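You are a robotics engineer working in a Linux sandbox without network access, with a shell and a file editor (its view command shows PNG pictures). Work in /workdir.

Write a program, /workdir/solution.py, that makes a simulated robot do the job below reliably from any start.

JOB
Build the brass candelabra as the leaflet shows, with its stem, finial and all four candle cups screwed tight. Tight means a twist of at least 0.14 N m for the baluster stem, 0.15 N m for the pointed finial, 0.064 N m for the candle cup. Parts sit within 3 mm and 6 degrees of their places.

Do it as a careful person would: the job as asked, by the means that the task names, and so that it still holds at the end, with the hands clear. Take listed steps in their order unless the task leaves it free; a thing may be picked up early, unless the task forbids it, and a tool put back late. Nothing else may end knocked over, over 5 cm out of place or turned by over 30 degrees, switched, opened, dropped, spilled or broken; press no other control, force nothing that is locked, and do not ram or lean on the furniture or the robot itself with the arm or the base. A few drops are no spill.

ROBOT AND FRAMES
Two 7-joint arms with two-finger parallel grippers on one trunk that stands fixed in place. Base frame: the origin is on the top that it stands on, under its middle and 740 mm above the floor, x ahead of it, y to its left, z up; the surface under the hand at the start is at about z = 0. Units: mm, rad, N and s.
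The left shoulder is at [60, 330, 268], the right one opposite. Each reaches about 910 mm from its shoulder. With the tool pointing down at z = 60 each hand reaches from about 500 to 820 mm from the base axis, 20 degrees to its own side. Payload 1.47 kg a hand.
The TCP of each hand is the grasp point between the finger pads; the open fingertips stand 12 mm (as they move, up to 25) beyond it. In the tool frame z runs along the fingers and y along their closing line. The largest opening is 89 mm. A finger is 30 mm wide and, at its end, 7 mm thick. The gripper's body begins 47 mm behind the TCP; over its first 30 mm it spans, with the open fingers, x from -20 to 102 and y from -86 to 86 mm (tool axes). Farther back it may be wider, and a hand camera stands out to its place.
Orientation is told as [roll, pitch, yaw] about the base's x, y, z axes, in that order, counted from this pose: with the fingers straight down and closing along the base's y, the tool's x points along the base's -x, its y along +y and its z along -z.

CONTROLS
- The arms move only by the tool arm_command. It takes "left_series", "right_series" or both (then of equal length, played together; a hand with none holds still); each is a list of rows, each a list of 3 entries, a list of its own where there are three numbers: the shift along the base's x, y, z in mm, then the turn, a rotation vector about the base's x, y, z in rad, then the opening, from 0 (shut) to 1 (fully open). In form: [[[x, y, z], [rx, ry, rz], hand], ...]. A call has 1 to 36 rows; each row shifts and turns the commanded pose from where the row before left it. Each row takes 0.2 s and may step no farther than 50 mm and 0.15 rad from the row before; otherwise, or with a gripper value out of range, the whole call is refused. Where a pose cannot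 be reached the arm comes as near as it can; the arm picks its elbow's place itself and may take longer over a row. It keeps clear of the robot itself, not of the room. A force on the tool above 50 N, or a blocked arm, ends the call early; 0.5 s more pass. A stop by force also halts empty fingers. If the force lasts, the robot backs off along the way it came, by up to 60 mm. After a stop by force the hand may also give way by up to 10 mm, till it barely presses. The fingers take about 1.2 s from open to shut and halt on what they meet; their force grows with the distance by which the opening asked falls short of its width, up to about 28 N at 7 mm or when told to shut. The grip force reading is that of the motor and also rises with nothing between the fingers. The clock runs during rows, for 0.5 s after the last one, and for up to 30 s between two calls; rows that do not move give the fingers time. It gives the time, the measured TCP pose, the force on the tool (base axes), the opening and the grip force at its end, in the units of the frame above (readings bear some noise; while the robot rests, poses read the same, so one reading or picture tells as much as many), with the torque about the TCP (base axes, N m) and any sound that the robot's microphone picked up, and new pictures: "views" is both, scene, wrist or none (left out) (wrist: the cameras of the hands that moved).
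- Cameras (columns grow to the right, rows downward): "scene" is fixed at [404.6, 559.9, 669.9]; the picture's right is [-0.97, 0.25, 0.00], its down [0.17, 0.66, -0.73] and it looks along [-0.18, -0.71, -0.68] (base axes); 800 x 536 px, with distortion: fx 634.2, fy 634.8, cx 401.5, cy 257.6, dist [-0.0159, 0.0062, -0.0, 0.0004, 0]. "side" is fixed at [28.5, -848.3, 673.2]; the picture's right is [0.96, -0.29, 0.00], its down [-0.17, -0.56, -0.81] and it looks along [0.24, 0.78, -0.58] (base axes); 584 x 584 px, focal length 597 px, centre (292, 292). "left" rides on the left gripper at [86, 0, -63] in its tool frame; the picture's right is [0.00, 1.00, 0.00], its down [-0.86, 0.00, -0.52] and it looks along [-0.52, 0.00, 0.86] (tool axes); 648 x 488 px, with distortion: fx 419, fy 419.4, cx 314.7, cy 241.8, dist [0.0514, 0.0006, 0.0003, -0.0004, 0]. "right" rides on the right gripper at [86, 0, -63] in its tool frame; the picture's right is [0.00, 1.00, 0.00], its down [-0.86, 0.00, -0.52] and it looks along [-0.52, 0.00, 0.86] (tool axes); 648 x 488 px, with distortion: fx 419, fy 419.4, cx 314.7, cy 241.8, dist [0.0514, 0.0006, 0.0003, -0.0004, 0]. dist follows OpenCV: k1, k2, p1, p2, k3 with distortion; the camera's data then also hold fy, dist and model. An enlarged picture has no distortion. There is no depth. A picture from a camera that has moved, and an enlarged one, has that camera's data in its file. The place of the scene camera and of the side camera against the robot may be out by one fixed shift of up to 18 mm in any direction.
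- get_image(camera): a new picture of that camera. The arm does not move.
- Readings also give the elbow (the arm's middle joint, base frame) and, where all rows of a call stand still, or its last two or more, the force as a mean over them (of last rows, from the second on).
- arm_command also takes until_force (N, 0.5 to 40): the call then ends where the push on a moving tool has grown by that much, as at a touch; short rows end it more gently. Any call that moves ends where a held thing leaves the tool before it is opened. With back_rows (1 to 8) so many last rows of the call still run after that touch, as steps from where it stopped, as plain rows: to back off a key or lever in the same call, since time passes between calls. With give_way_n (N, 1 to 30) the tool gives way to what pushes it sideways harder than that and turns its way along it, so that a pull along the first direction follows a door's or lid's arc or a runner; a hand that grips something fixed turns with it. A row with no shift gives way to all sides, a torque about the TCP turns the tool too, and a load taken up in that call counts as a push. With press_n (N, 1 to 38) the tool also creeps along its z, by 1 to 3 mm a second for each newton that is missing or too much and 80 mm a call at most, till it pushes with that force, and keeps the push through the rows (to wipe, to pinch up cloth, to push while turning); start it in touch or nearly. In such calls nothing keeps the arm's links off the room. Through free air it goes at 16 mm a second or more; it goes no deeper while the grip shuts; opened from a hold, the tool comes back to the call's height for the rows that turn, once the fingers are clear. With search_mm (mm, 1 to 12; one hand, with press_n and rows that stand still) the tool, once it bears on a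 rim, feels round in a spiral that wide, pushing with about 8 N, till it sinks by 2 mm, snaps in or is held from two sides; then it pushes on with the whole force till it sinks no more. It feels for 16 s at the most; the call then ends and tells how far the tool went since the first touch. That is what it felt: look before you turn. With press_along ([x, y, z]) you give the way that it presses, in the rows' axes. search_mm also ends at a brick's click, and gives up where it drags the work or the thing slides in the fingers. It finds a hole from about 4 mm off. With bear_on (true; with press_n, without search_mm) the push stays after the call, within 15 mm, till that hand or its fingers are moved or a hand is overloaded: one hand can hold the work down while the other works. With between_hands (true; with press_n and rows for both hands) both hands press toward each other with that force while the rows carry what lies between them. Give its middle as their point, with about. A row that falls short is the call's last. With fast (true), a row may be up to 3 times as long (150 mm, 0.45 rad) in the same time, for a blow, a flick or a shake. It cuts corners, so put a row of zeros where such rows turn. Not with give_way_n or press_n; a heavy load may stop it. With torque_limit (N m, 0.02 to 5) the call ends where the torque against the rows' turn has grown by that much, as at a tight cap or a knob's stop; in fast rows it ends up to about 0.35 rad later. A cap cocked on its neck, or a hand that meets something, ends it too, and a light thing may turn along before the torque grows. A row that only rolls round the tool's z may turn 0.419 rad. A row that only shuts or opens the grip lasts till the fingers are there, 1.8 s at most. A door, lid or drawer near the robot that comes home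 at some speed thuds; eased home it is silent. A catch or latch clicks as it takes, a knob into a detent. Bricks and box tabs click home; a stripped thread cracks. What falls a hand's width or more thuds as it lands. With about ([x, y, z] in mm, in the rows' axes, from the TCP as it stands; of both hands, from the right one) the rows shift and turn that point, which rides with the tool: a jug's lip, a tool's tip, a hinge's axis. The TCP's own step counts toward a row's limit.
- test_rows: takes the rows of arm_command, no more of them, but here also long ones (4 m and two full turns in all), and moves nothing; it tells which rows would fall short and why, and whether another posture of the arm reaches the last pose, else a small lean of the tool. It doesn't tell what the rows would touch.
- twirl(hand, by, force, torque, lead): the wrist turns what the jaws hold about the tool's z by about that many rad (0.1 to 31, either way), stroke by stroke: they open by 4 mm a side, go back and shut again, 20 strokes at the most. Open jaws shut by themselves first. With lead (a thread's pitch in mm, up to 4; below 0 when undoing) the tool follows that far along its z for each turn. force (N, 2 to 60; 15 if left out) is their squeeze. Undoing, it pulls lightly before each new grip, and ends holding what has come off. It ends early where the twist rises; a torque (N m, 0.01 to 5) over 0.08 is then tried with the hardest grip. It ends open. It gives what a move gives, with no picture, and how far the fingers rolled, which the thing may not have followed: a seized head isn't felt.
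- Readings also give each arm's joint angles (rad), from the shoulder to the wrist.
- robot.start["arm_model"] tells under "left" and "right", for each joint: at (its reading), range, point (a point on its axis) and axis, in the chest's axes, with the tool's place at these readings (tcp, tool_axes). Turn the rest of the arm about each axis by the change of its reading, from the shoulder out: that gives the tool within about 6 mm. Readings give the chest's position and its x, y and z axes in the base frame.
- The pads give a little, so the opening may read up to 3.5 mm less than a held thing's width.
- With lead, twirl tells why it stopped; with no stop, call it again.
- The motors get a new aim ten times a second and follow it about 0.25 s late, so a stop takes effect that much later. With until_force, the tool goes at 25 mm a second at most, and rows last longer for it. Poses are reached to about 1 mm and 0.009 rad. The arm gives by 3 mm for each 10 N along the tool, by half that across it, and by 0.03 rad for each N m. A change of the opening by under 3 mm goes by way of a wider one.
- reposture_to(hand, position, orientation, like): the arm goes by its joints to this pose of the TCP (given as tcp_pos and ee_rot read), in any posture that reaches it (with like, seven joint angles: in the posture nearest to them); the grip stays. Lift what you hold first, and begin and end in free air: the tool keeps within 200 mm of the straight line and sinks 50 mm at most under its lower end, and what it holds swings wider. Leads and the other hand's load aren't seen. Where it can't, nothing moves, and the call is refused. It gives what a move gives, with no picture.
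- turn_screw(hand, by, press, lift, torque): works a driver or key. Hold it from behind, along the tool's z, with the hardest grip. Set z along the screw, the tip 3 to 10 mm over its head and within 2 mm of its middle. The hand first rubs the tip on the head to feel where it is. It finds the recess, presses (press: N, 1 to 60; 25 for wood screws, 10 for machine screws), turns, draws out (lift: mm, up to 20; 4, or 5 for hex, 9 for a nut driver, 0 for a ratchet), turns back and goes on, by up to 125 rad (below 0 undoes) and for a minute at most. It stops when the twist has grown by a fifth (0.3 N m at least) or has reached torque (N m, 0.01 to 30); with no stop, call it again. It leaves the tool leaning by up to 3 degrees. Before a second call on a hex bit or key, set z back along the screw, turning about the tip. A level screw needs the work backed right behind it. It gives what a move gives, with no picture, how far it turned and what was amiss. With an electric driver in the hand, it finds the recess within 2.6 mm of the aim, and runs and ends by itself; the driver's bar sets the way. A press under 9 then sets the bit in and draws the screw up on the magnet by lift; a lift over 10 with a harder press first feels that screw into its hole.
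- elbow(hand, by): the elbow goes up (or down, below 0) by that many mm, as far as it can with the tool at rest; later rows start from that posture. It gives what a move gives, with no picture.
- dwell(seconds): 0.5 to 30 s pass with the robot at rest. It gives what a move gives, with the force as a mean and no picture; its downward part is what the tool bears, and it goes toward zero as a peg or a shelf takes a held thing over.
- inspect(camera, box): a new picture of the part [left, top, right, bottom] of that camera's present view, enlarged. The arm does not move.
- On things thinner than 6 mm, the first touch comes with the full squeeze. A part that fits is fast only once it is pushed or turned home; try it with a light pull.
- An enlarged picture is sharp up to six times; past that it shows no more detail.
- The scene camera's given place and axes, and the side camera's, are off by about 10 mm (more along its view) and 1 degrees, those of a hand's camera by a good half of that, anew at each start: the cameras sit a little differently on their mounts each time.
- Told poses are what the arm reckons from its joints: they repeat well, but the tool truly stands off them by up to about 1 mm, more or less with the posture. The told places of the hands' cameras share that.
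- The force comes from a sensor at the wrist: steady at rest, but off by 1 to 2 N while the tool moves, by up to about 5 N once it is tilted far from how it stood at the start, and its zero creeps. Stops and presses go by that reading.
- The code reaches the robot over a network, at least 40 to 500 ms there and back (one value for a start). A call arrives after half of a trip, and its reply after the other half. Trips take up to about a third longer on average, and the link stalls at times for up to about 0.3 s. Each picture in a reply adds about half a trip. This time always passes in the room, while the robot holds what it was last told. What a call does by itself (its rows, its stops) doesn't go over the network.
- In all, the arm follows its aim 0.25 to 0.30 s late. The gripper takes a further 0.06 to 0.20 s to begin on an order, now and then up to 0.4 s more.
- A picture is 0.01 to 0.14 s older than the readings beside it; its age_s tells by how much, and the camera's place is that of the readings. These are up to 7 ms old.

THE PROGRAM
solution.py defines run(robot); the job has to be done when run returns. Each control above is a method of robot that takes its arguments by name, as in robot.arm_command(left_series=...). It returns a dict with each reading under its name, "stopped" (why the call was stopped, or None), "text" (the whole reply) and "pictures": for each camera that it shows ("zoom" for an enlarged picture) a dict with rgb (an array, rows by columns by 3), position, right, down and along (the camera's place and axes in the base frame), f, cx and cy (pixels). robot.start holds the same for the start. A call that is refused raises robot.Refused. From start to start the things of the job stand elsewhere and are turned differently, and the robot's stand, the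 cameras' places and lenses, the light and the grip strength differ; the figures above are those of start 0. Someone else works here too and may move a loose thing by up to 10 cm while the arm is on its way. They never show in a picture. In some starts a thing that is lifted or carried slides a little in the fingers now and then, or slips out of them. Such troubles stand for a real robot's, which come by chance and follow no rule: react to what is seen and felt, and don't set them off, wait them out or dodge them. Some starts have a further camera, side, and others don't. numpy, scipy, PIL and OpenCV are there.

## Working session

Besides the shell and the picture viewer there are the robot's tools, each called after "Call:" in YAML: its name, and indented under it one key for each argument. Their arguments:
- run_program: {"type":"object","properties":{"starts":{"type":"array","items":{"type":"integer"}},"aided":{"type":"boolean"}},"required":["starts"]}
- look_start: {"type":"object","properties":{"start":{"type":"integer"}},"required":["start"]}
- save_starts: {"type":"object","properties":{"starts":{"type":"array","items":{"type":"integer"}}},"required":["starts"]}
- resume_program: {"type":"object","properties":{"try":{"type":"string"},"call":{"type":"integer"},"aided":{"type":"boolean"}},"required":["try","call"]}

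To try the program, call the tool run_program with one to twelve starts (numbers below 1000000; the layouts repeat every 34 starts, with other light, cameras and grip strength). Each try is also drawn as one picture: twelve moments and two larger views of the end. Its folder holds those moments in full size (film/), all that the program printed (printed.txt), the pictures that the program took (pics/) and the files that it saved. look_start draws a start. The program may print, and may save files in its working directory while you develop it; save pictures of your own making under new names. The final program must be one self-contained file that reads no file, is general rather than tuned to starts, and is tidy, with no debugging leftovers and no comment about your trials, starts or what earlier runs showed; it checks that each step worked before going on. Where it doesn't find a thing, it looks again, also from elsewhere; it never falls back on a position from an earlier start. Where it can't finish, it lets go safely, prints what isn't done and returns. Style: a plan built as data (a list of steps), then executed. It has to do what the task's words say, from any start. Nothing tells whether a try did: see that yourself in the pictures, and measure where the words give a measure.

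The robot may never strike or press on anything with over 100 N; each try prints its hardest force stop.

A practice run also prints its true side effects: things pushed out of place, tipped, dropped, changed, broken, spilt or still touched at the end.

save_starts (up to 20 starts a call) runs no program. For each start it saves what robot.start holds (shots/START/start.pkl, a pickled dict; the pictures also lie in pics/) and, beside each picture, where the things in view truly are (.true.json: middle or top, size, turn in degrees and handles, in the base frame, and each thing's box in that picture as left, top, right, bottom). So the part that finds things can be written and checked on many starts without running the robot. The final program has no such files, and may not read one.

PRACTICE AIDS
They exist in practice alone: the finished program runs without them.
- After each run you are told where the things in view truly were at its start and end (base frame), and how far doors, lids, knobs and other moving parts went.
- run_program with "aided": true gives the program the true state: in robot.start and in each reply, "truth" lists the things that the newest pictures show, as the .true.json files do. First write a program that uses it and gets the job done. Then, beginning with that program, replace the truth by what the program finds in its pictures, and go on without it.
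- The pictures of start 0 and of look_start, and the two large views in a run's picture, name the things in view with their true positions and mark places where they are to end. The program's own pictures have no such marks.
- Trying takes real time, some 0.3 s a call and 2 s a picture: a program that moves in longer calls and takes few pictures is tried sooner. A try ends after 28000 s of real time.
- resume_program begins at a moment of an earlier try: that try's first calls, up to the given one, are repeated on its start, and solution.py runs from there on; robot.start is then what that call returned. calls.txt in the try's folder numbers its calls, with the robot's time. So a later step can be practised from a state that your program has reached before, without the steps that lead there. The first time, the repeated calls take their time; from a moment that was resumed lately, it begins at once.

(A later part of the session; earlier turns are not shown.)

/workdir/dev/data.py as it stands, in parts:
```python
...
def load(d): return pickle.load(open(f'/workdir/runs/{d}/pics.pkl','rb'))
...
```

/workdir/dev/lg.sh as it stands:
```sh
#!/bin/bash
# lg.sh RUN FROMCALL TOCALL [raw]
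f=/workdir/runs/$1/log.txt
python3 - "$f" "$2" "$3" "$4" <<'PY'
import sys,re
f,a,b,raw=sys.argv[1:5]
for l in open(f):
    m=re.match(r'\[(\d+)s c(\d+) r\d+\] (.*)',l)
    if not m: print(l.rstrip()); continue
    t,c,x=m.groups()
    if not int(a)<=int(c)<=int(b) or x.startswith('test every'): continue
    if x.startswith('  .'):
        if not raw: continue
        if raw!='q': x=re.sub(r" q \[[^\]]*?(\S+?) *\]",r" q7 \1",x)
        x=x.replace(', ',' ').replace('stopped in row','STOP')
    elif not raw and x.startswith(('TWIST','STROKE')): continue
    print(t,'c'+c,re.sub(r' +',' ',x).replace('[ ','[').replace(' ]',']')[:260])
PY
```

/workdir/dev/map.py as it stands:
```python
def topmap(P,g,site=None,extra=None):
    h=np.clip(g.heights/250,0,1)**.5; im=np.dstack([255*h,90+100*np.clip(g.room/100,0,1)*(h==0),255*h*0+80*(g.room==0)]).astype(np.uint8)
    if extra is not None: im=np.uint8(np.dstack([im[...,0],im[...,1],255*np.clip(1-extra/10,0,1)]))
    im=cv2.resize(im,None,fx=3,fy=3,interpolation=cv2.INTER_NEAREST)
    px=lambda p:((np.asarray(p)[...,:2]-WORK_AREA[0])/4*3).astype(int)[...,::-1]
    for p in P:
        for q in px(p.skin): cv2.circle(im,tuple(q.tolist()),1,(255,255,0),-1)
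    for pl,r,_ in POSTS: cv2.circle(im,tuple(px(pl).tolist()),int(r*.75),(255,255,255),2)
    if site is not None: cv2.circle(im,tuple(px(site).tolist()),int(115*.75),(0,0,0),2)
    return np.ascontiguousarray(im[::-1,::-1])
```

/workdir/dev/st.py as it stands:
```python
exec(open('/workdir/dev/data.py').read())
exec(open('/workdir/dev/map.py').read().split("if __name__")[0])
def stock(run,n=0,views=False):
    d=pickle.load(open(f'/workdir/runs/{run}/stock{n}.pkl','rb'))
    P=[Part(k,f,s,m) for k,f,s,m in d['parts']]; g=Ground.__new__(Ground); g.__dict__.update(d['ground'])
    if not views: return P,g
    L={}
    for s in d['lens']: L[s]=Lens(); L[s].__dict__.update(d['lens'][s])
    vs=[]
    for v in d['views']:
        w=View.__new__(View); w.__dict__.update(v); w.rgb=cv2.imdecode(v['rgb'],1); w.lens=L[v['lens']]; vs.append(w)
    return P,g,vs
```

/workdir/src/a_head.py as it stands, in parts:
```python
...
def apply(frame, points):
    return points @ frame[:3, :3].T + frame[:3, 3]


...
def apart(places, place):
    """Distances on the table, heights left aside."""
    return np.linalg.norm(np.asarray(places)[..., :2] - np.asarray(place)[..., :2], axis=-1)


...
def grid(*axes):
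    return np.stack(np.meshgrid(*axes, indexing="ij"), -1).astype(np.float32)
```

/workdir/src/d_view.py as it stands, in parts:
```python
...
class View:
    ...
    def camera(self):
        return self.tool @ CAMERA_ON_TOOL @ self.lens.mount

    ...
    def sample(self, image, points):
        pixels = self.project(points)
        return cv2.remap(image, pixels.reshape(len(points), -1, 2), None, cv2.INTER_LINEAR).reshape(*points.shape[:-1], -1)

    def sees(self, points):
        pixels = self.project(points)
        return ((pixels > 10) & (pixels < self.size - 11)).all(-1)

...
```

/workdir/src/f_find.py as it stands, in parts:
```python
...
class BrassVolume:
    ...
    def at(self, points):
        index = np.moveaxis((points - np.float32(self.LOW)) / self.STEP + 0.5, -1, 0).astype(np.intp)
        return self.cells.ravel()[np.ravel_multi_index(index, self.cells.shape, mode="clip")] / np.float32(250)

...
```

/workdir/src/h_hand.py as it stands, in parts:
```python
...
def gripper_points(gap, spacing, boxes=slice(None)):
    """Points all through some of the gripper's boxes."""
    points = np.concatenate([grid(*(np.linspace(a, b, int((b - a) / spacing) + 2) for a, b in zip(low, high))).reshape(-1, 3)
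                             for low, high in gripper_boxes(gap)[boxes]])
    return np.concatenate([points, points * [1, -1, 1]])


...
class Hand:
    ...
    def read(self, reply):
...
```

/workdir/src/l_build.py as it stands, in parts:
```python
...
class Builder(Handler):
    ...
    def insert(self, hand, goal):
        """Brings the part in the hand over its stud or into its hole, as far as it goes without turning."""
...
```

View /workdir/runs/012_start112/film.png

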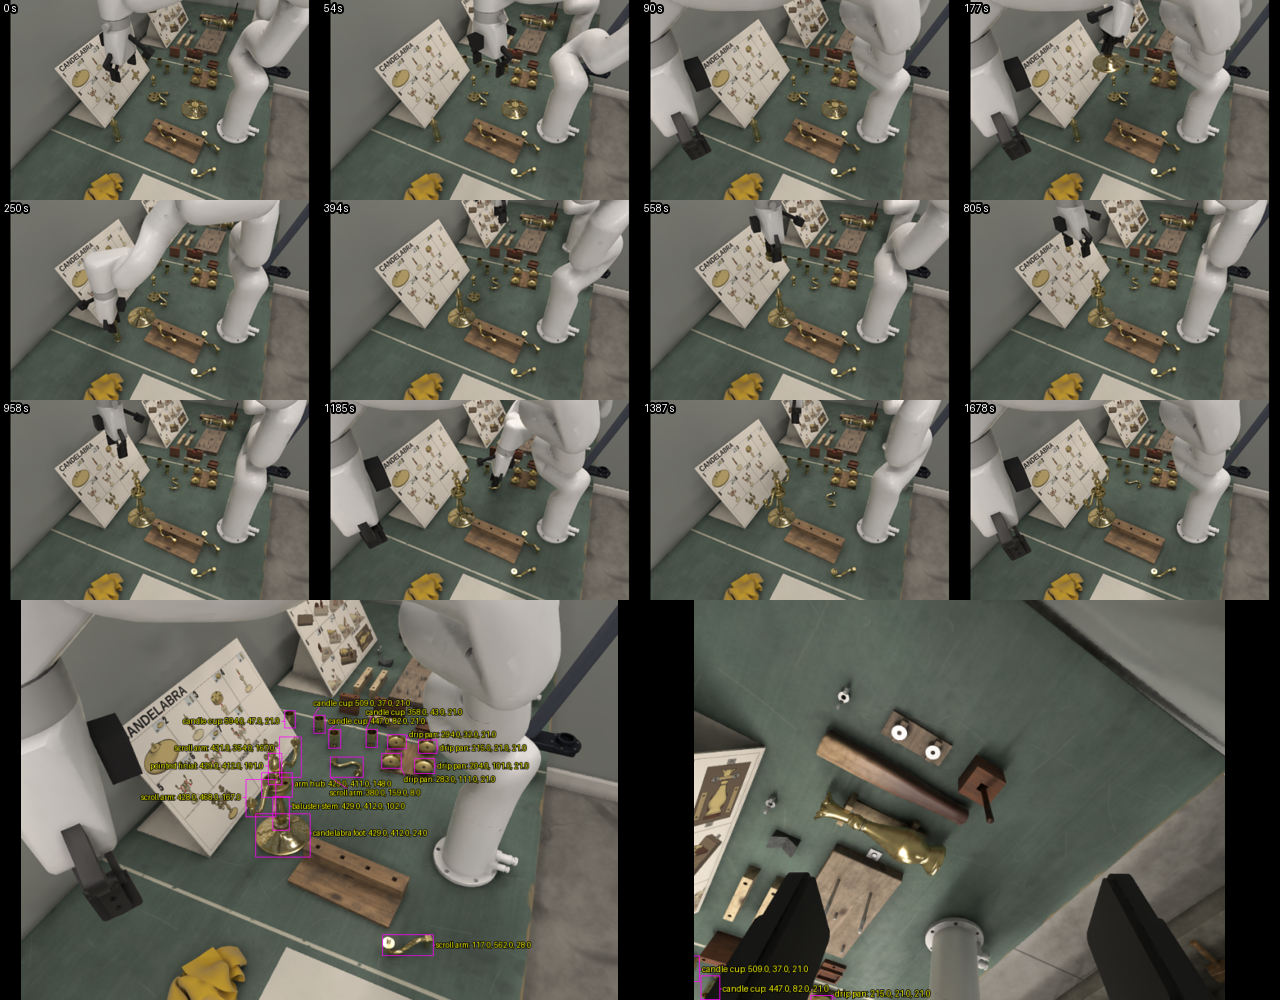

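```bash
cd /workdir; dev/lg.sh 012_start119 0 3000 | grep -v "^[0-9]* c[0-9]* \(FIT\|SINK\|refused\|HOLD\)" | cut -c1-190 | awk '{k=$3; if (k==p && k=="BRING") n++; else n=0; p=k; if (n<2) print}'
```

```text
0 c0 STEP ('make_room',)
5 c5 STEP ('choose_site',)
109 c81 STOCK 16 [('foot', [322, 46, 24], 0, 0.4), ('stem', [239, 153, 68], 0, 0.34), ('pan', [240, -250, 21], 0, 0.26), ('pan', [320, -250, 21], 0, 0.25), ('pan', [320, -170, 20], 0, 0.24),
109 c81 SITE [321.64 46.19 24.18] 3.0 [356. 64.] 1.6935035
109 c81 STEP ('clear_site',)
109 c81 STEP ('stand_foot',)
109 c81 PICK foot [322. 46. 24.] tilt 0 pinch 0 cost 0.0 fetch l[322. 46. 61.] lean 0 c0.0 bring l[356. 64. 60.] lean 0 c0.0
172 c103 STEP ('mount', 'stem', 1)
172 c103 PICK stem [239. 153. 68.] tilt 0 pinch 0 cost 0.0 fetch r[239. 153. 103.] lean 0 c0.0 bring r[356. 64. 136.] lean 0 c0.0
195 c117 BRING r[356. 64. 136.] lean 0 c0.0
300 c180 SEAT stem [0.19 0.08 -1.01] 0.2 0.23
300 c180 STEP ('mount', 'hub', 1)
302 c181 PICK arm [348. -75. 18.] tilt 57 pinch 7 cost 7.3 fetch l[313. -105. 26.] lean 1 c0.0 bring l[457. 376. 26.] lean 1 c5.8
315 c190 SETBACK mount ('hub', 1) the arm lies too near to something for that grasp
317 c191 PICK arm [347. -75. 17.] tilt 59 pinch 7 cost 7.3 fetch l[312. -105. 26.] lean 0 c0.0 bring l[457. 376. 26.] lean 0 c5.8
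335 c204 SETBACK mount ('hub', 1) the fingers did not shut on the arm
438 c280 STOCK 16 [('pan', [240, -250, 21], 0, 0.26), ('pan', [320, -250, 21], 0, 0.25), ('pan', [320, -170, 21], 0, 0.24), ('pan', [240, -170, 20], 0, 0.23), ('hub', [373, -81, 9], 0, 0.27)
438 c280 PICK arm [348. -74. 17.] tilt 59 pinch 7 cost 7.3 fetch l[312. -104. 26.] lean 1 c0.0 bring l[457. 376. 26.] lean 1 c5.8
473 c289 SETBACK mount ('hub', 1) the arm lies too near to something for that grasp
475 c290 PICK arm [347. -74. 17.] tilt 60 pinch 7 cost 7.3 fetch l[312. -103. 26.] lean 0 c0.0 bring l[457. 376. 26.] lean 0 c5.8
494 c303 SETBACK mount ('hub', 1) the fingers did not shut on the arm
597 c379 STOCK 16 [('pan', [240, -250, 21], 0, 0.26), ('pan', [320, -250, 21], 0, 0.25), ('pan', [240, -170, 20], 0, 0.23), ('pan', [320, -170, 20], 0, 0.24), ('hub', [373, -81, 9], 0, 0.28)
597 c379 PICK arm [346. -73. 10.] tilt 77 pinch 7 cost 9.4 fetch r[308. -103. 28.] lean 1 c0.2 bring r[465. -177. 28.] lean 1 c7.6
646 c392 BRING r[435. -115. 28.] lean 5 c7.7
662 c402 SETBACK mount ('hub', 1) a part may have moved as it was set down
765 c477 STOCK 16 [('pan', [240, -251, 21], 0, 0.25), ('pan', [320, -250, 21], 0, 0.24), ('pan', [320, -170, 20], 0, 0.23), ('pan', [240, -170, 20], 0, 0.23), ('hub', [373, -81, 9], 0, 0.32)
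765 c477 PICK hub [373. -81. 9.] tilt 0 pinch 0 cost 0.0 fetch l[373. -81. 26.] lean 0 c0.0 bring l[356. 64. 166.] lean 0 c0.0
811 c490 BRING l[356. 64. 166.] lean 0 c0.0
838 c511 SEAT hub [0.41 -0.17 -0.39] 0.3 0.35
838 c511 STEP ('mount', 'finial', 1)
841 c512 PICK finial [466. 149. 34.] tilt 0 pinch 0 cost 0.0 fetch l[466. 149. 56.] lean 0 c0.0 bring l[356. 64. 213.] lean 0 c0.0
863 c525 BRING l[356. 64. 213.] lean 0 c0.0
999 c600 SEAT finial [-0.23 0.05 0.55] 0.2 0.21
999 c600 STEP ('mount', 'arm', 1)
1000 c601 PICK arm [223. 17. 29.] tilt 1 pinch 0 cost 1.5 fetch r[222. 31. 44.] lean 1 c0.0 bring r[318. 84. 183.] lean 0 c1.1
1025 c615 BRING r[318. 84. 183.] lean 0 c1.0
1058 c636 SEAT arm [0.15 -0.42 -0.32] 1.6 0.32
1058 c636 STEP ('mount', 'arm', 2)
1060 c637 PICK arm [141. 21. 29.] tilt 1 pinch 0 cost 1.6 fetch l[127. 20. 44.] lean 1 c0.4 bring l[393. 41. 184.] lean 0 c1.1
1084 c651 BRING l[380. 100. 184.] lean 0 c1.2
1113 c672 SEAT arm [-0.3 -0.12 0.21] 1.3 0.27
1113 c672 STEP ('mount', 'arm', 3)
1115 c673 PICK arm [419. -161. 8.] tilt 82 pinch 5 cost 6.5 fetch l[420. -196. 31.] lean 15 c0.1 bring l[409. -9. 348.] lean 97 c1.4
1140 c686 BRING l[409. -9. 348.] lean 97 c1.4
1147 c692 PICK arm [370. -1. 335.] tilt 0 pinch 0 cost 1.8 fetch r[360. 9. 350.] lean 0 c0.0 bring r[334. 27. 183.] lean 0 c1.1
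1171 c707 BRING r[334. 27. 183.] lean 0 c1.1
1200 c729 SEAT arm [-0.27 0.09 -0.93] 1.2 0.45
1200 c729 STEP ('mount', 'arm', 4)
1201 c730 PICK arm [351. 323. 29.] tilt 1 pinch 0 cost 1.3 fetch r[361. 322. 43.] lean 15 c0.1 bring r[397. 38. 183.] lean 15 c0.7
1221 c743 BRING r[396. 38. 184.] lean 15 c0.6
1301 c791 SETBACK mount ('arm', 4) the hand has no room at the seat of the arm
1301 c791 BRING r[434. -152. 40.] lean 2 c3.3
1319 c803 PICK arm [420. -159. 29.] tilt 0 pinch 0 cost 1.1 fetch r[432. -153. 44.] lean 0 c0.0 bring r[393. 40. 184.] lean 0 c1.1
1337 c816 BRING r[393. 40. 183.] lean 0 c1.4
1363 c837 SEAT arm [-0.59 0.44 0.17] 1.6 0.42
1363 c837 STEP ('mount', 'pan', 1)
1365 c838 PICK pan [320. -170. 20.] tilt 0 pinch 0 cost 1.0 fetch l[320. -170. 40.] lean 0 c0.0 bring l[435. 16. 209.] lean 0 c0.0
1390 c852 BRING l[435. 16. 210.] lean 0 c0.0
1415 c873 SEAT pan [-0. -0.5 -0.37] 1.1 0.43
1415 c873 STEP ('mount', 'pan', 2)
1417 c874 PICK pan [240. -170. 20.] tilt 0 pinch 0 cost 0.5 fetch l[240. -170. 40.] lean 0 c0.0 bring l[309. -14. 209.] lean 0 c0.0
1439 c887 BRING l[309. -14. 210.] lean 0 c0.0
1469 c908 SEAT pan [-0.39 -0.55 0.09] 1.1 0.43
1469 c908 STEP ('mount', 'pan', 3)
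1471 c909 PICK pan [320. -250. 21.] tilt 0 pinch 0 cost 0.7 fetch l[320. -250. 40.] lean 0 c0.0 bring l[405. 141. 209.] lean 0 c0.0
1491 c922 BRING l[406. 140. 209.] lean 0 c0.0
1522 c943 SEAT pan [0.23 0.16 -0.11] 1.1 0.42
1522 c943 STEP ('mount', 'pan', 4)
1524 c944 PICK pan [240. -251. 21.] tilt 0 pinch 0 cost 0.7 fetch l[240. -251. 40.] lean 0 c0.0 bring l[279. 111. 209.] lean 0 c0.0
1528 c946 test left hand would fall short: row 1, 2, 3, 4, 5, 6, 7 (row 1: the arm would meet the other arm; short by 37.0 mm and 0.0 rad; another posture of the arm reaches the last pose)
1528 c946 PICK pan [240. -251. 21.] tilt 0 pinch 0 cost 0.7 fetch l[240. -251. 40.] lean 0 c0.0 bring l[279. 111. 209.] lean 0 c0.0
1533 c948 test left hand would fall short: row 1, 2, 3, 4, 5, 6, 7 (row 1: the arm would meet the other arm; short by 37.0 mm and 0.0 rad; another posture of the arm reaches the last pose)
1533 c948 PICK pan [240. -251. 21.] tilt 0 pinch 0 cost 0.7 fetch l[240. -251. 40.] lean 0 c0.0 bring l[279. 111. 209.] lean 0 c0.0
1536 c950 test left hand would fall short: row 3, 4, 5, 6, 7 (row 3: the arm would meet the other arm; short by 34.0 mm and 0.0 rad; another posture of the arm reaches the last pose)
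1536 c950 PICK pan [240. -251. 21.] tilt 0 pinch 0 cost 0.7 fetch l[240. -251. 40.] lean 0 c0.0 bring l[279. 111. 209.] lean 0 c0.0
1538 c952 test left hand would fall short: row 2, 3, 4, 5, 6, 7 (row 2: the arm would meet the other arm; short by 6.0 mm and 0.0 rad; another posture of the arm reaches the last pose)
1538 c952 PICK pan [240. -251. 21.] tilt 0 pinch 0 cost 0.7 fetch l[240. -251. 40.] lean 0 c0.0 bring l[279. 111. 209.] lean 0 c0.0
1544 c954 test left hand would fall short: row 1, 2, 3, 4, 5, 6, 7 (row 1: the arm would meet the other arm; short by 34.0 mm and 0.0 rad; another posture of the arm reaches the last pose)
1544 c954 PICK pan [240. -251. 21.] tilt 0 pinch 0 cost 0.7 fetch l[240. -251. 40.] lean 0 c0.0 bring l[279. 111. 209.] lean 0 c0.0
1548 c958 PICK pan [240. -251. 21.] tilt 0 pinch 0 cost 0.7 fetch l[240. -251. 40.] lean 0 c0.0 bring l[279. 111. 209.] lean 0 c0.0
1551 c960 test left hand would fall short: row 2, 3, 4, 5, 6, 7 (row 2: the arm would meet the other arm; short by 40.0 mm and 0.0 rad; another posture of the arm reaches the last pose)
1551 c960 PICK pan [240. -251. 21.] tilt 0 pinch 0 cost 1.2 fetch l[240. -251. 40.] lean 0 c0.0 bring l[279. 111. 209.] lean 0 c0.0
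1554 c964 PICK pan [240. -251. 21.] tilt 0 pinch 0 cost 1.2 fetch l[240. -251. 40.] lean 0 c0.5 bring l[279. 111. 209.] lean 0 c0.0
1559 c966 test left hand would fall short: row 2, 3, 4, 5, 6, 7 (row 2: the arm would meet the other arm; short by 40.0 mm and 0.0 rad; another posture of the arm reaches the last pose)
1559 c966 PICK pan [240. -251. 21.] tilt 0 pinch 0 cost 1.5 fetch l[244. -252. 40.] lean 15 c0.1 bring l[283. 111. 208.] lean 15 c0.4
1584 c979 BRING l[283. 111. 209.] lean 15 c0.4
1615 c1000 SEAT pan [-0.02 -0.46 -0.31] 0.9 0.44
1615 c1000 STEP ('mount', 'cup', 1)
1617 c1001 PICK cup [168. -101. 21.] tilt 0 pinch 0 cost 0.0 fetch l[168. -101. 45.] lean 0 c0.0 bring l[434. 16. 230.] lean 0 c0.0
1637 c1014 BRING l[434. 16. 230.] lean 0 c0.0
1719 c1063 SEAT cup [-0.34 -0.22 0.24] 1.6 0.28
1719 c1063 STEP ('mount', 'cup', 2)
1720 c1064 PICK cup [451. -250. 21.] tilt 0 pinch 0 cost 0.0 fetch r[451. -250. 45.] lean 0 c0.0 bring r[308. -14. 230.] lean 0 c0.0
1744 c1078 BRING r[308. -14. 230.] lean 0 c0.0
1819 c1125 SEAT cup [-0.97 -0.31 -0.42] 0.7 0.33
1819 c1125 STEP ('mount', 'cup', 3)
1820 c1126 PICK cup [135. -245. 21.] tilt 0 pinch 0 cost 2.5 fetch l[141. -245. 43.] lean 30 c0.3 bring l[205. -123. 43.] lean 30 c1.0
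1830 c1131 PICK cup [135. -245. 21.] tilt 0 pinch 0 cost 4.6 fetch l[135. -237. 41.] lean 45 c1.4 bring l[207. -124. 41.] lean 45 c1.7
1854 c1144 BRING l[207. -124. 41.] lean 45 c1.7
1857 c1149 BRING l[388. -160. 41.] lean 45 c1.8
1857 c1165 SETBACK mount ('cup', 3) there is no way to bring the cup there
1857 c1165 BRING l[372. -160. 41.] lean 45 c2.2
1857 c1169 BRING l[367. -276. 41.] lean 45 c2.8
1857 c1185 SETBACK mount ('cup', 3) there is no way to bring the cup there
1857 c1185 BRING l[364. -273. 41.] lean 45 c3.0
1857 c1189 BRING l[353. -276. 41.] lean 45 c3.1
1857 c1205 SETBACK mount ('cup', 3) there is no way to bring the cup there
1857 c1205 BRING l[473. 284. 41.] lean 45 c3.8
1879 c1214 PICK cup [481. 281. 21.] tilt 0 pinch 0 cost 0.0 fetch l[480. 281. 45.] lean 0 c0.0 bring l[405. 141. 230.] lean 0 c0.0
1901 c1227 BRING l[406. 141. 230.] lean 0 c0.0
1968 c1264 SETBACK mount ('cup', 3) row 1 steps farther than a row can; nothing moved
1976 c1273 SEAT cup [-0.43 -0.16 -0.04] 1.2 0.3
2001 c1293 SEAT cup [-0.83 0.21 -0.03] 1.0 0.31
2001 c1293 STEP ('mount', 'cup', 4)
2002 c1294 PICK cup [452. -327. 21.] tilt 0 pinch 0 cost 0.0 fetch r[452. -327. 45.] lean 0 c0.0 bring r[279. 112. 230.] lean 0 c0.0
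2025 c1308 BRING r[279. 111. 230.] lean 0 c0.0
2103 c1357 SEAT cup [-0.52 -0.29 -0.17] 1.1 0.32
2103 c1357 STEP ('withdraw',)
```

```bash
cd /workdir; dev/lg.sh 012_start123 400 3000 | grep -v "^[0-9]* c[0-9]* \(refused\)" | cut -c1-190 | awk '{k=$3; if (k==p && k=="BRING") n++; else n=0; p=k; if (n<2) print}'
```

```text
669 c403 HOLD 23 arm at [296.91 -36.45 211.3] moved [-0.14 0.18 1.12] [0.34 -0.54 1.11] support 0.22
678 c408 FIT 24 hub at [286.93 -21.72 138.62] moved [0.61 -0.14 0.11] [-0. -0. -3.72] support 0.32
685 c412 SINK 15.8 [-0.2 0. 0.3] [-0.18 -0.13]
686 c413 SINK 15.0 [-0.5 0.2 -0.2] [0.02 0.07]
690 c414 SINK 0.5 [-1.4 -1.9 5.3] [0.12 0.07]
697 c421 FIT 25 arm at [295.31 -38.12 139.51] moved [-0.23 -0.24 -1.05] [1.4 0.36 0.02] support 0.31
697 c421 FIT 26 arm at [295.35 -38.1 139.69] moved [-0.18 -0.21 -9.36] [1.36 0.41 -0.01] support 0.31
697 c421 FIT 27 arm at [296.76 -40.34 155.9] moved [1.07 -2.59 -1.72] [1.36 0.61 -0.44] support 0.09
697 c421 SEAT arm [-0.42 0.45 -0.11] 1.4 0.31
697 c421 STEP ('mount', 'arm', 2)
698 c422 PICK arm [165. 65. 29.] tilt 1 pinch 0 cost 1.2 fetch r[170. 78. 44.] lean 1 c0.0 bring r[267. 16. 183.] lean 0 c1.1
707 c430 FIT 28 arm at [179. 100.39 0.31] moved [0.05 0.41 0.04] [0.14 -0.14 -0.08] support 0.45
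718 c435 BRING r[249. -42. 182.] lean 0 c1.4
723 c440 HOLD 29 arm at [271.26 -30.26 211.44] moved [0.81 0.05 -0.23] [-0.22 -0.25 0.11] support 0.38
727 c445 FIT 30 hub at [286.93 -21.47 138.84] moved [0.01 0.25 0.22] [0. 0. 89.87] support 0.36
733 c449 SINK 14.8 [-0.2 -0.1 -0.1] [-0.13 -0.22]
735 c450 SINK 14.8 [-0.5 -0.3 -0.2] [-0.23 -0.02]
738 c451 SINK 0.1 [-0.2 -0.3 1.6] [-0.23 0.18]
745 c458 FIT 31 arm at [270.28 -29.92 139.53] moved [-0.42 0.06 -1.22] [0.82 -1.11 -0.24] support 0.43
745 c458 FIT 32 arm at [270.54 -29.66 140.14] moved [-0.23 0.3 -9.22] [0.87 -1.25 -0.24] support 0.42
745 c458 FIT 33 arm at [270.38 -30.37 154.53] moved [1.2 0.08 -1.17] [0.17 2.05 -0.51] support 0.12
745 c458 SEAT arm [0.2 0.32 -0.31] 1.4 0.43
745 c458 STEP ('mount', 'arm', 3)
746 c459 PICK arm [129. 206. 29.] tilt 0 pinch 0 cost 2.4 fetch r[124. 207. 42.] lean 30 c0.3 bring r[263. 24. 181.] lean 30 c0.9
752 c463 test right hand would fall short: row 2, 3, 4, 5, 6, 7, 8, 9, 10, 11, 12 (row 2: the arm would meet the other arm; short by 0.0 mm and 0.122 rad; another posture of the arm reaches 
752 c464 test right hand would fall short: row 2, 3, 4, 5, 6, 7 (row 2: the arm would meet the other arm; short by 0.0 mm and 0.122 rad; no clear posture reaches the last pose from here; it 
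755 c468 FIT 34 arm at [92.14 212.65 0.06] moved [-0.12 0.35 0.32] [-0.14 -1.12 0.15] support 0.49
766 c473 BRING r[263. 25. 181.] lean 30 c0.9
777 c481 HOLD 35 arm at [275.73 -0.03 200.2] moved [-3.42 -0.02 4.79] [0.05 -8.77 0.06] support 0.46
784 c486 FIT 36 hub at [287.21 -21.72 139.14] moved [0.28 -0.25 0.3] [-0. 0. 0.04] support 0.37
792 c490 SINK 3.7 [-0.1 0.4 1.4] [-0.43 0.56]
794 c491 SINK 3.6 [-0.2 0.1 1.6] [-0.43 0.66]
796 c492 SINK 3.4 [0. 0.2 1.8] [-0.43 1.06]
797 c493 SINK 3.2 [0.2 0.3 -0.3] [-0.73 0.76]
804 c496 SINK 3.2 [0.2 -0.5 1.8] [0.75 0.02]
805 c497 SINK 3.1 [0.1 -0.4 2.3] [0.75 0.22]
807 c498 SINK 2.9 [0.1 -0.3 2.] [0.45 0.12]
809 c499 SINK 1.5 [0.3 -0.4 0.9] [0.25 0.82]
815 c506 FIT 37 arm at [275.24 -3.66 137.6] moved [-1.64 1.32 -1.76] [1.09 0.44 -2.26] support 0.05
815 c506 FIT 38 arm at [276.98 -3.69 148.86] moved [-0.83 1.36 0.38] [0.25 0.04 -1.03] support 0.04
815 c506 FIT 39 arm at [279.61 -7. 154.81] moved [1.35 -2.55 -1.74] [1.1 -0.2 -0.47] support 0.04
815 c506 SEAT arm [-3.19 1.21 -2.53] 1.2 0.05
815 c506 SETBACK mount ('arm', 3) the arm does not sit in its place
916 c582 FIT 40 foot at [286.57 -21.75 0.18] moved [-0.72 0. -0.33] [0.03 0.04 -0.] support 0.43
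916 c582 STOCK 16 [('pan', [297, -270, 21], 0, 0.29), ('pan', [294, -190, 20], 0, 0.3), ('pan', [214, -192, 21], 0, 0.27), ('pan', [217, -273, 21], 0, 0.26), ('cup', [444, -85, 21], 0, 0.37)
916 c582 PICK arm [195. 77. 10.] tilt 77 pinch 6 cost 8.8 fetch l[148. 67. 27.] lean 2 c2.1 bring l[546. 425. 27.] lean 2 c6.6
955 c590 FIT 41 arm at [147.99 66.85 3.86] moved [-0.65 1.04 -2.51] [4.34 2.62 -0.09] support 0.42
955 c590 SETBACK mount ('arm', 3) the arm lies too near to something for that grasp
957 c591 PICK arm [194. 78. 8.] tilt 82 pinch 7 cost 9.4 fetch l[147. 68. 28.] lean 0 c1.6 bring l[546. 425. 28.] lean 0 c6.5
966 c598 FIT 42 arm at [147.71 67.03 4.05] moved [-0.23 -0.01 0.09] [-0.08 0.11 -0.25] support 0.41
977 c603 BRING l[515. 486. 28.] lean 0 c6.5
985 c608 HOLD 43 arm at [513.67 485.1 59.] moved [0.85 -0.01 0.04] [0.29 0.19 -0.24] support 0.47
994 c613 SETBACK mount ('arm', 3) a part may have moved as it was set down
1093 c688 FIT 44 foot at [286.62 -21.51 0.22] moved [0.07 0.25 -0.3] [-0.03 0.03 -0.] support 0.45
1093 c688 STOCK 16 [('pan', [216, -272, 20], 0, 0.31), ('pan', [297, -270, 20], 0, 0.3), ('pan', [214, -193, 20], 0, 0.26), ('pan', [294, -190, 20], 0, 0.26), ('cup', [445, -85, 21], 0, 0.36
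1093 c688 PICK arm [473. 312. 12.] tilt 92 pinch 6 cost 9.0 fetch r[417. 312. 34.] lean 30 c0.3 bring r[356. -40. 293.] lean 122 c1.7
1132 c696 FIT 45 arm at [426.07 321.72 14.49] moved [-0.39 0.93 -0.08] [-0.67 0.14 0.28] support 0.45
1145 c703 SETBACK mount ('arm', 3) the fingers did not shut on the arm
1248 c780 FIT 46 foot at [286.57 -21.53 0.2] moved [-0.04 -0.01 -0.31] [-0.02 0.04 -0.] support 0.46
1248 c780 STOCK 16 [('pan', [216, -273, 20], 0, 0.3), ('pan', [297, -270, 21], 0, 0.29), ('pan', [294, -190, 20], 0, 0.26), ('pan', [214, -192, 20], 0, 0.26), ('cup', [444, -85, 21], 0, 0.39
1248 c780 PICK arm [476. 317. 12.] tilt 92 pinch 6 cost 9.2 fetch r[420. 317. 34.] lean 30 c0.3 bring r[356. -40. 293.] lean 122 c1.7
1290 c789 FIT 47 arm at [428.31 326.53 14.43] moved [-0.61 0.9 -0.14] [-0.96 0.17 0.2] support 0.46
1299 c792 SETBACK mount ('arm', 3) the hand met something on its way to the arm
1400 c868 FIT 48 foot at [286.54 -21.68 0.18] moved [-0.01 -0.15 -0.33] [0.01 0.04 -0.] support 0.43
1400 c868 STOCK 16 [('pan', [296, -270, 20], 0, 0.28), ('pan', [294, -190, 20], 0, 0.3), ('pan', [216, -272, 20], 0, 0.27), ('pan', [214, -193, 20], 0, 0.26), ('cup', [444, -264, 21], 0, 0.3
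1400 c868 PICK arm [476. 317. 12.] tilt 92 pinch 6 cost 10.2 fetch l[420. 318. 33.] lean 30 c1.2 bring l[412. 8. 293.] lean 122 c1.9
1439 c876 FIT 49 arm at [429.31 327.08 14.48] moved [-0.37 0.41 0.13] [-1.13 0.7 0.06] support 0.41
1448 c879 SETBACK mount ('arm', 3) the hand met something on its way to the arm
1551 c955 FIT 50 foot at [286.58 -21.55 0.21] moved [0.05 0.13 -0.31] [-0.01 0.03 -0.] support 0.46
1551 c955 STOCK 16 [('pan', [216, -272, 20], 0, 0.31), ('pan', [296, -270, 20], 0, 0.29), ('pan', [294, -190, 20], 0, 0.26), ('pan', [214, -193, 20], 0, 0.26), ('cup', [444, -85, 21], 0, 0.3
1551 c955 PICK arm [476. 317. 12.] tilt 92 pinch 4 cost 10.0 fetch l[511. 303. 28.] lean 0 c0.0 bring l[434. 145. 28.] lean 0 c8.0
1593 c964 FIT 51 arm at [429.6 326.78 14.37] moved [-0.17 -0.01 -0.06] [-0.15 -0.04 -0.07] support 0.39
1604 c969 BRING l[434. 145. 29.] lean 0 c8.0
1611 c974 HOLD 52 arm at [353.17 170.18 68.31] moved [0.08 -0.13 1.32] [-0.6 -0.35 0.89] support 0.43
1619 c979 SETBACK mount ('arm', 3) a part may have moved as it was set down
1720 c1054 FIT 53 foot at [286.58 -21.47 0.21] moved [0.02 0.09 -0.3] [-0.03 0.04 -0.] support 0.46
1720 c1054 STOCK 16 [('pan', [216, -272, 20], 0, 0.31), ('pan', [296, -270, 20], 0, 0.29), ('pan', [214, -193, 20], 0, 0.26), ('pan', [294, -190, 20], 0, 0.26), ('cup', [444, -85, 21], 0, 0.
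1720 c1054 PICK arm [400. 160. 8.] tilt 80 pinch 5 cost 8.6 fetch l[437. 142. 32.] lean 15 c0.1 bring l[368. 44. 354.] lean 80 c1.1
1761 c1063 FIT 54 arm at [353.38 170.58 3.68] moved [0.01 0.06 -0.58] [-1.76 1.09 -0.41] support 0.37
1761 c1063 SETBACK mount ('arm', 3) the arm lies too near to something for that grasp
```

```bash
cd /workdir; python3 -c "
import cv2,numpy as np
f='runs/012_start123/fits/'
a=[cv2.imread(f+n) for n in ('034_fit_arm.jpg','035_hold_arm.jpg','036_fit_hub.jpg','037_fit_arm.jpg','045_fit_arm.jpg')]
a[1]=np.hstack([a[1],a[1]*0])
im=np.vstack([np.hstack([a[0],a[1][:,:648]]),np.hstack([a[2][:,648:],a[3]]),np.hstack([a[4],a[1][:,648:]])])
cv2.imwrite('view/a.png',cv2.resize(im,None,fx=.8,fy=.8,interpolation=cv2.INTER_AREA))"; dev/lg.sh 012_start123 473 502 r | cut -c1-200
```

```text
766 c473  . r [123.7 207.2 62.2] [0. 0.49 -0.16] F [-0.2 0.2 -0.4] T [-0.03 -0.03 -0.02] g 8.7 q7 -2.1 right joints allow a turn about the tool's z of: [0.524 -1.92]
766 c473 BRING r[263. 25. 181.] lean 30 c0.9
768 c474  . r [187.8 196.4 330.1] [0. 0.49 -0.16] F [0.0 0.0 -0.2] T [-0.01 -0.02 -0.03] g 8.7 q7 -1.89 right joints allow a turn about the tool's z of: [5.061 -1.222]
768 c475 refused it found no way there; nothing moved
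771 c476  . r [154.6 58.3 449.8] [0. -0. -1.81] F [0.0 0.5 -0.5] T [-0.03 0.0 -0.01] g 8.7 q7 -0.01
772 c477  . r [259.4 17.0 449.7] [0. 0. -2.09] F [0.1 0.1 -0.3] T [-0.01 0.02 0.0] g 8.7 q7 -0.
776 c478  . r [263.1 25.0 329.9] [0. 0.52 2.05] F [0.1 0.0 -0.3] T [0.05 0.02 0.02] g 8.7 q7 2.37
777 c480  . r [262.9 24.5 252.4] [0. 0.52 2.05] F [-0.1 -0.2 -0.3] T [0.07 0.01 0.03] g 8.7 q7 2.44 right joints allow a turn about the tool's z of: [0.524 -5.411]
777 c481 HOLD 35 arm at [275.73 -0.03 200.2] moved [-3.42 -0.02 4.79] [0.05 -8.77 0.06] support 0.46
782 c483  . r [262.8 24.4 252.5] [0.52 0.02 -2.68] F [0.0 0.4 -0.4] T [0.0 0.01 0.0] g 8.7 q7 0.9 right joints allow a turn about the tool's z of: [2.094 -3.84]
784 c485  . r [262.7 24.1 252.3] [-0. 0.52 2.05] F [0.1 0.2 -0.4] T [0.02 0.02 0.01] g 8.7 q7 2.44 right joints allow a turn about the tool's z of: [0.524 -5.411]
784 c486 FIT 36 hub at [287.21 -21.72 139.14] moved [0.28 -0.25 0.3] [-0. 0. 0.04] support 0.37
786 c487  . r [262.5 26.8 220.8] [-0. 0.67 2.05] F [0.7 -0.3 0.2] T [0.1 0.08 -0.01] g 8.7 q7 2.53 right joints allow a turn about the tool's z of: [0.524 -5.585]
788 c488  . r [262.2 26.5 206.0] [-0. 0.68 2.05] F [0.0 0.0 -0.2] T [0.06 0.02 0.03] g 8.7 q7 2.55 right joints allow a turn about the tool's z of: [0.524 -5.585]
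789 c489  . r [262.0 26.5 206.6] [0.01 0.68 2.06] F [-0.1 -0.1 -0.3] T [0.07 0.01 0.03] g 8.7 q7 2.54 right joints allow a turn about the tool's z of: [0.524 -5.585]
792 c490  . r [261.7 27.0 191.2] [0.01 0.68 2.06] F [-0.2 0.3 1.1] T [-0.01 -0.01 0.0] g 8.7 q7 2.56 right joints allow a turn about the tool's z of: [0.524 -5.76] STOP 14 (right hand): the force on t
792 c490 SINK 3.7 [-0.1 0.4 1.4] [-0.43 0.56]
794 c491  . r [261.7 27.1 191.1] [0.01 0.68 2.05] F [-0.3 0.0 1.3] T [0.0 -0.02 0.02] g 8.7 q7 2.56 right joints allow a turn about the tool's z of: [0.524 -5.76] STOP 4 (right hand): the force on the
794 c491 SINK 3.6 [-0.2 0.1 1.6] [-0.43 0.66]
796 c492  . r [261.7 27.5 190.9] [0.01 0.68 2.05] F [-0.1 0.1 1.5] T [0.01 0.0 0.01] g 8.7 q7 2.56 right joints allow a turn about the tool's z of: [0.524 -5.76] STOP 5 (right hand): the force on the 
796 c492 SINK 3.4 [0. 0.2 1.8] [-0.43 1.06]
797 c493  . r [261.4 27.2 190.7] [0.01 0.68 2.05] F [0.1 0.2 -0.6] T [0.02 0.01 0.01] g 8.7 q7 2.56 right joints allow a turn about the tool's z of: [0.524 -5.76] STOP 6 (right hand): the force on the
797 c493 SINK 3.2 [0.2 0.3 -0.3] [-0.73 0.76]
799 c494  . r [263.0 26.4 207.4] [0.01 0.67 2.06] F [-1.1 1.4 -0.5] T [0.07 -0.01 0.03] g 8.7 q7 2.53 right joints allow a turn about the tool's z of: [0.524 -5.585]
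800 c495  . r [263.5 26.9 206.3] [0.01 0.68 2.05] F [-0.4 0.5 -0.9] T [0.07 0.01 0.02] g 8.7 q7 2.54 right joints allow a turn about the tool's z of: [0.524 -6.109]
804 c496  . r [264.0 26.9 190.7] [0.01 0.68 2.05] F [-0.2 0.0 0.9] T [0.04 0.02 0.01] g 8.7 q7 2.56 right joints allow a turn about the tool's z of: [0.524 -5.76] STOP 14 (right hand): the force on th
804 c496 SINK 3.2 [0.2 -0.5 1.8] [0.75 0.02]
805 c497  . r [264.0 27.1 190.6] [0.01 0.68 2.05] F [-0.3 0.1 1.4] T [0.0 -0.01 0.01] g 8.7 q7 2.56 right joints allow a turn about the tool's z of: [0.524 -5.76] STOP 4 (right hand): the force on the
805 c497 SINK 3.1 [0.1 -0.4 2.3] [0.75 0.22]
807 c498  . r [263.7 27.0 190.4] [0.01 0.68 2.05] F [-0.3 0.2 1.1] T [-0.02 0.0 0.0] g 8.7 q7 2.56 right joints allow a turn about the tool's z of: [0.524 -5.76] STOP 5 (right hand): the force on the 
807 c498 SINK 2.9 [0.1 -0.3 2.] [0.45 0.12]
809 c499  . r [263.5 27.7 189.0] [0. 0.69 2.04] F [-0.1 0.1 0.0] T [0.05 0.01 0.01] g 8.7 q7 2.57 right joints allow a turn about the tool's z of: [0.524 -5.76] STOP 5 (right hand): the force on the t
809 c499 SINK 1.5 [0.3 -0.4 0.9] [0.25 0.82]
810 c500  . r [263.4 26.4 189.1] [0. 0.68 2.05] F [0.1 -0.1 0.4] T [0.06 0.02 0.02] g 19.2 q7 2.57 right joints allow a turn about the tool's z of: [0.524 -5.76] heard: thud
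812 c501  . r [263.4 26.1 261.9] [0. 0.68 2.05] F [0.2 0.0 0.3] T [0.03 0.01 0.01] g 19.2 q7 2.49 right joints allow a turn about the tool's z of: [0.524 -5.585]
```

View /workdir/view/a.png

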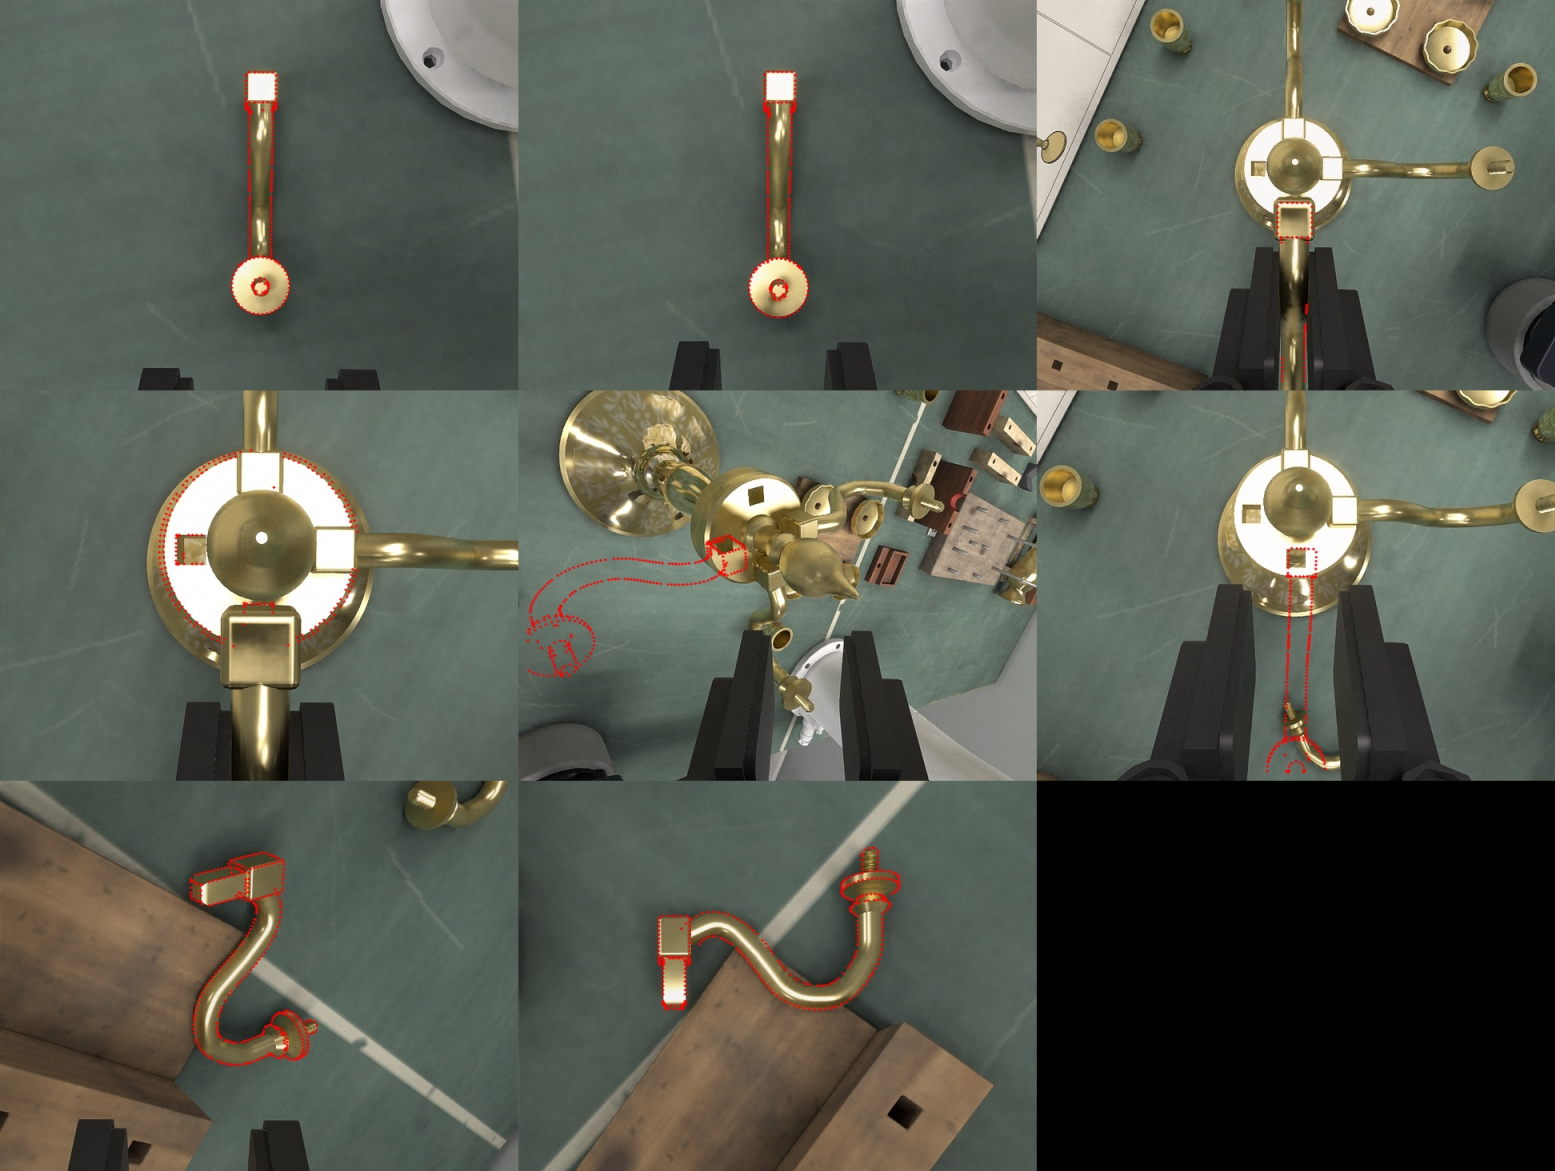

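```bash
cd /workdir; cat > dev/lmap.py <<'EOF'
exec(open('/workdir/dev/st.py').read())
def lmap(P,g,c,R=120,S=2.2,tools=()):
    n=int(2*R*S); pts=grid(np.arange(n),np.arange(n))/S-R+c[:2]
    h=g.at(g.heights,pts); im=cv2.applyColorMap(np.uint8(np.clip(h/44*255,0,255)),cv2.COLORMAP_TURBO); im[h==0]=(60,90,60)
    px=lambda p:((np.asarray(p)[...,:2]-c[:2]+R)*S).astype(int)[...,::-1]
    for p in P:
        for q in px(p.skin): cv2.circle(im,tuple(q.tolist()),1,(255,255,255),-1)
    for t,gap in tools:
        for q in px(apply(t,gripper_points(gap,3,slice(1)))): cv2.circle(im,tuple(q.tolist()),1,(0,0,0),-1)
    return np.ascontiguousarray(im[::-1,::-1])
def photo(vs,c,z=6,R=120,S=2.2):
    n=int(2*R*S); pts=np.insert(grid(np.arange(n),np.arange(n))/S-R+c[:2],2,z,-1)
    v=max([v for v in vs if v.sees(c[None]).all()],key=lambda v:-apart(v.camera[:3,3],c))
    return np.ascontiguousarray(np.uint8(v.sample(np.float32(v.rgb),pts))[::-1,::-1,::-1])
if __name__=='__main__':
    A=[];B=[]
    for run,c in (('012_start123',(476,317,10)),('012_start106',(173,215,10)),('012_start110',(211,368,10))):
        P,g,vs=stock(run,0,True); c=np.array(c,float); A.append(lmap(P,g,c)); B.append(photo(vs,c))
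    cv2.imwrite('/workdir/view/a.png',np.vstack([np.hstack(A),np.hstack(B)]))
EOF
python3 dev/lmap.py; cat src/d_view.py | sed -n 1,110p; python3 -c "
import json;d=json.load(open('shots/4/pics/000_scene.true.json')) if 0 else None
import glob;print(glob.glob('shots/4/*/*')[:9])"
```

```text
# ---------------------------------------------------------------- pictures

CAMERA_ON_TOOL = pose((86, 0, -63), nearest_rotation(np.array([[0, 1, 0], [-0.8564, 0, -0.5163], [-0.5163, 0, 0.8564]]).T))


def ramp(values, low, high):
    return np.clip((np.float32(values) - low) / (high - low), 0, 1)


class Lens:
    """What is learnt about a hand camera: how it really sits on its mount, and its colour cast."""

    def __init__(self):
        self.mount = np.eye(4)
        self.offsets = []
        self.table_tint = np.zeros(2)
        self.beside_fingers = None

    def remount(self, error):
        self.mount = pose(error[:3], turn(np.array(error[3:]) / 1000))


class View:
    """An undistorted picture, with the pose of the tool that took it."""

    def __init__(self, picture, lens, tcp):
        self.lens = lens
        self.screens = self.load = np.zeros((0, 3))  # points on what stands in the way, and on what the hand holds
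        self.focal = np.array([picture["f"], picture.get("fy", picture["f"])])
        self.centre = np.array([picture["cx"], picture["cy"]])
        self.rgb = np.ascontiguousarray(picture["rgb"])
        if "dist" in picture:
            matrix = np.r_[np.c_[np.diag(self.focal), self.centre], [Z]]
            maps = cv2.initUndistortRectifyMap(matrix, np.array(picture["dist"], float), None, matrix,
                                               self.rgb.shape[1::-1], cv2.CV_32FC1)
            self.rgb = cv2.remap(self.rgb, *maps, cv2.INTER_LINEAR, borderMode=cv2.BORDER_REPLICATE)
        self.size = np.array(self.rgb.shape[1::-1])
        axes = nearest_rotation(np.array([picture["right"], picture["down"], picture["along"]]).T)
        tool = pose(picture["position"], axes) @ inverse(CAMERA_ON_TOOL)
        lens.offsets.append(tcp - tool[:3, 3])
        self.tool = shifted(tool, np.mean(lens.offsets, 0))

    @property
    def camera(self):
        return self.tool @ CAMERA_ON_TOOL @ self.lens.mount

    def project(self, points):
        local = apply(inverse(self.camera).astype(points.dtype), points)
        return (local[..., :2] / np.maximum(local[..., 2:], 1) * self.focal + self.centre).astype(np.float32)

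    def sample(self, image, points):
        pixels = self.project(points)
        return cv2.remap(image, pixels.reshape(len(points), -1, 2), None, cv2.INTER_LINEAR).reshape(*points.shape[:-1], -1)

    def sees(self, points):
        pixels = self.project(points)
        return ((pixels > 10) & (pixels < self.size - 11)).all(-1)

    def cropped(self, point, radius):
        """The part of the view round a point."""
        middle, half = self.project(point), radius * self.pixels_per_mm(point) + 14
        low, high = np.clip([middle - half, middle + half], 0, self.size).astype(int)
        part = copy.copy(self)
        part.rgb, part.centre, part.size = self.rgb[low[1]:high[1], low[0]:high[0]], self.centre - low, high - low
        return part

    def hues(self):
        """Redness and yellowness of every pixel, relative to the table's."""
        logs = np.log(cv2.GaussianBlur(self.rgb.astype(np.float32), (0, 0), 0.8) + 6)
        return logs[..., :2] - logs[..., 1:] - np.float32(self.lens.table_tint)

    def brass(self):
        """How much each pixel looks like brass, glare included (0 to 1)."""
        red, yellow = self.hues().transpose(2, 0, 1)
        needed = 0.55 * np.maximum(red, 0) * ramp(-np.float32(self.rgb[..., 0]), -235, -170)
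        hue = ramp(yellow - needed, 0.03, 0.14) * ramp(self.rgb[..., 1], 22, 42) * ramp(red, -0.1, -0.03)
        return np.maximum(hue, ramp(self.rgb[..., 0], 225, 245))

    def table(self):
        """How much each pixel looks like the bare table (0 to 1)."""
        return (1 - ramp(np.linalg.norm(self.hues(), axis=2), 0.07, 0.12)) * ramp(self.rgb[..., 1], 25, 45)

    def rays(self, pixels):
        return np.c_[(pixels - self.centre) / self.focal, np.ones(len(pixels))]

    def pixels_per_mm(self, point):
        return self.focal[0] / length(point - self.camera[:3, 3])


def shared_marks(views):
    """Marks that two views both show: the views' numbers and the two sight lines, in their cameras' axes."""
    sift, matcher = cv2.SIFT_create(1000, contrastThreshold=0.008, enable_precise_upscale=True), cv2.BFMatcher()
    features = []
    for view in views:
        grey = np.uint8(255 * np.sqrt(cv2.cvtColor(view.rgb, cv2.COLOR_RGB2GRAY) / 255))
        spots, descriptors = sift.detectAndCompute(grey, None)
        features.append((unit(view.rays(cv2.KeyPoint_convert(spots))), descriptors))
    owners, rays = [], []
    for i, j in itertools.combinations(range(len(views)), 2):
        matches = sorted((best.distance / second.distance, best.queryIdx, best.trainIdx)
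                         for best, second in matcher.knnMatch(features[i][1], features[j][1], k=2))
        for ratio, first, second in matches[:60]:
            if ratio < 0.75:
                owners.append((i, j))
                rays.append((features[i][0][first], features[j][0][second]))
    return np.array(owners), np.array(rays)


def crossing(views, owners, rays):
['shots/4/pics/000_scene.png', 'shots/4/pics/000_left.json', 'shots/4/pics/000_left.png', 'shots/4/pics/000_side.true.json', 'shots/4/pics/000_scene.json', 'shots/4/pics/000_scene.true.json', 'shots/4/pics/000_right.true.json', 'shots/4/pics/000_right.png', 'shots/4/pics/000_left.true.json']
```

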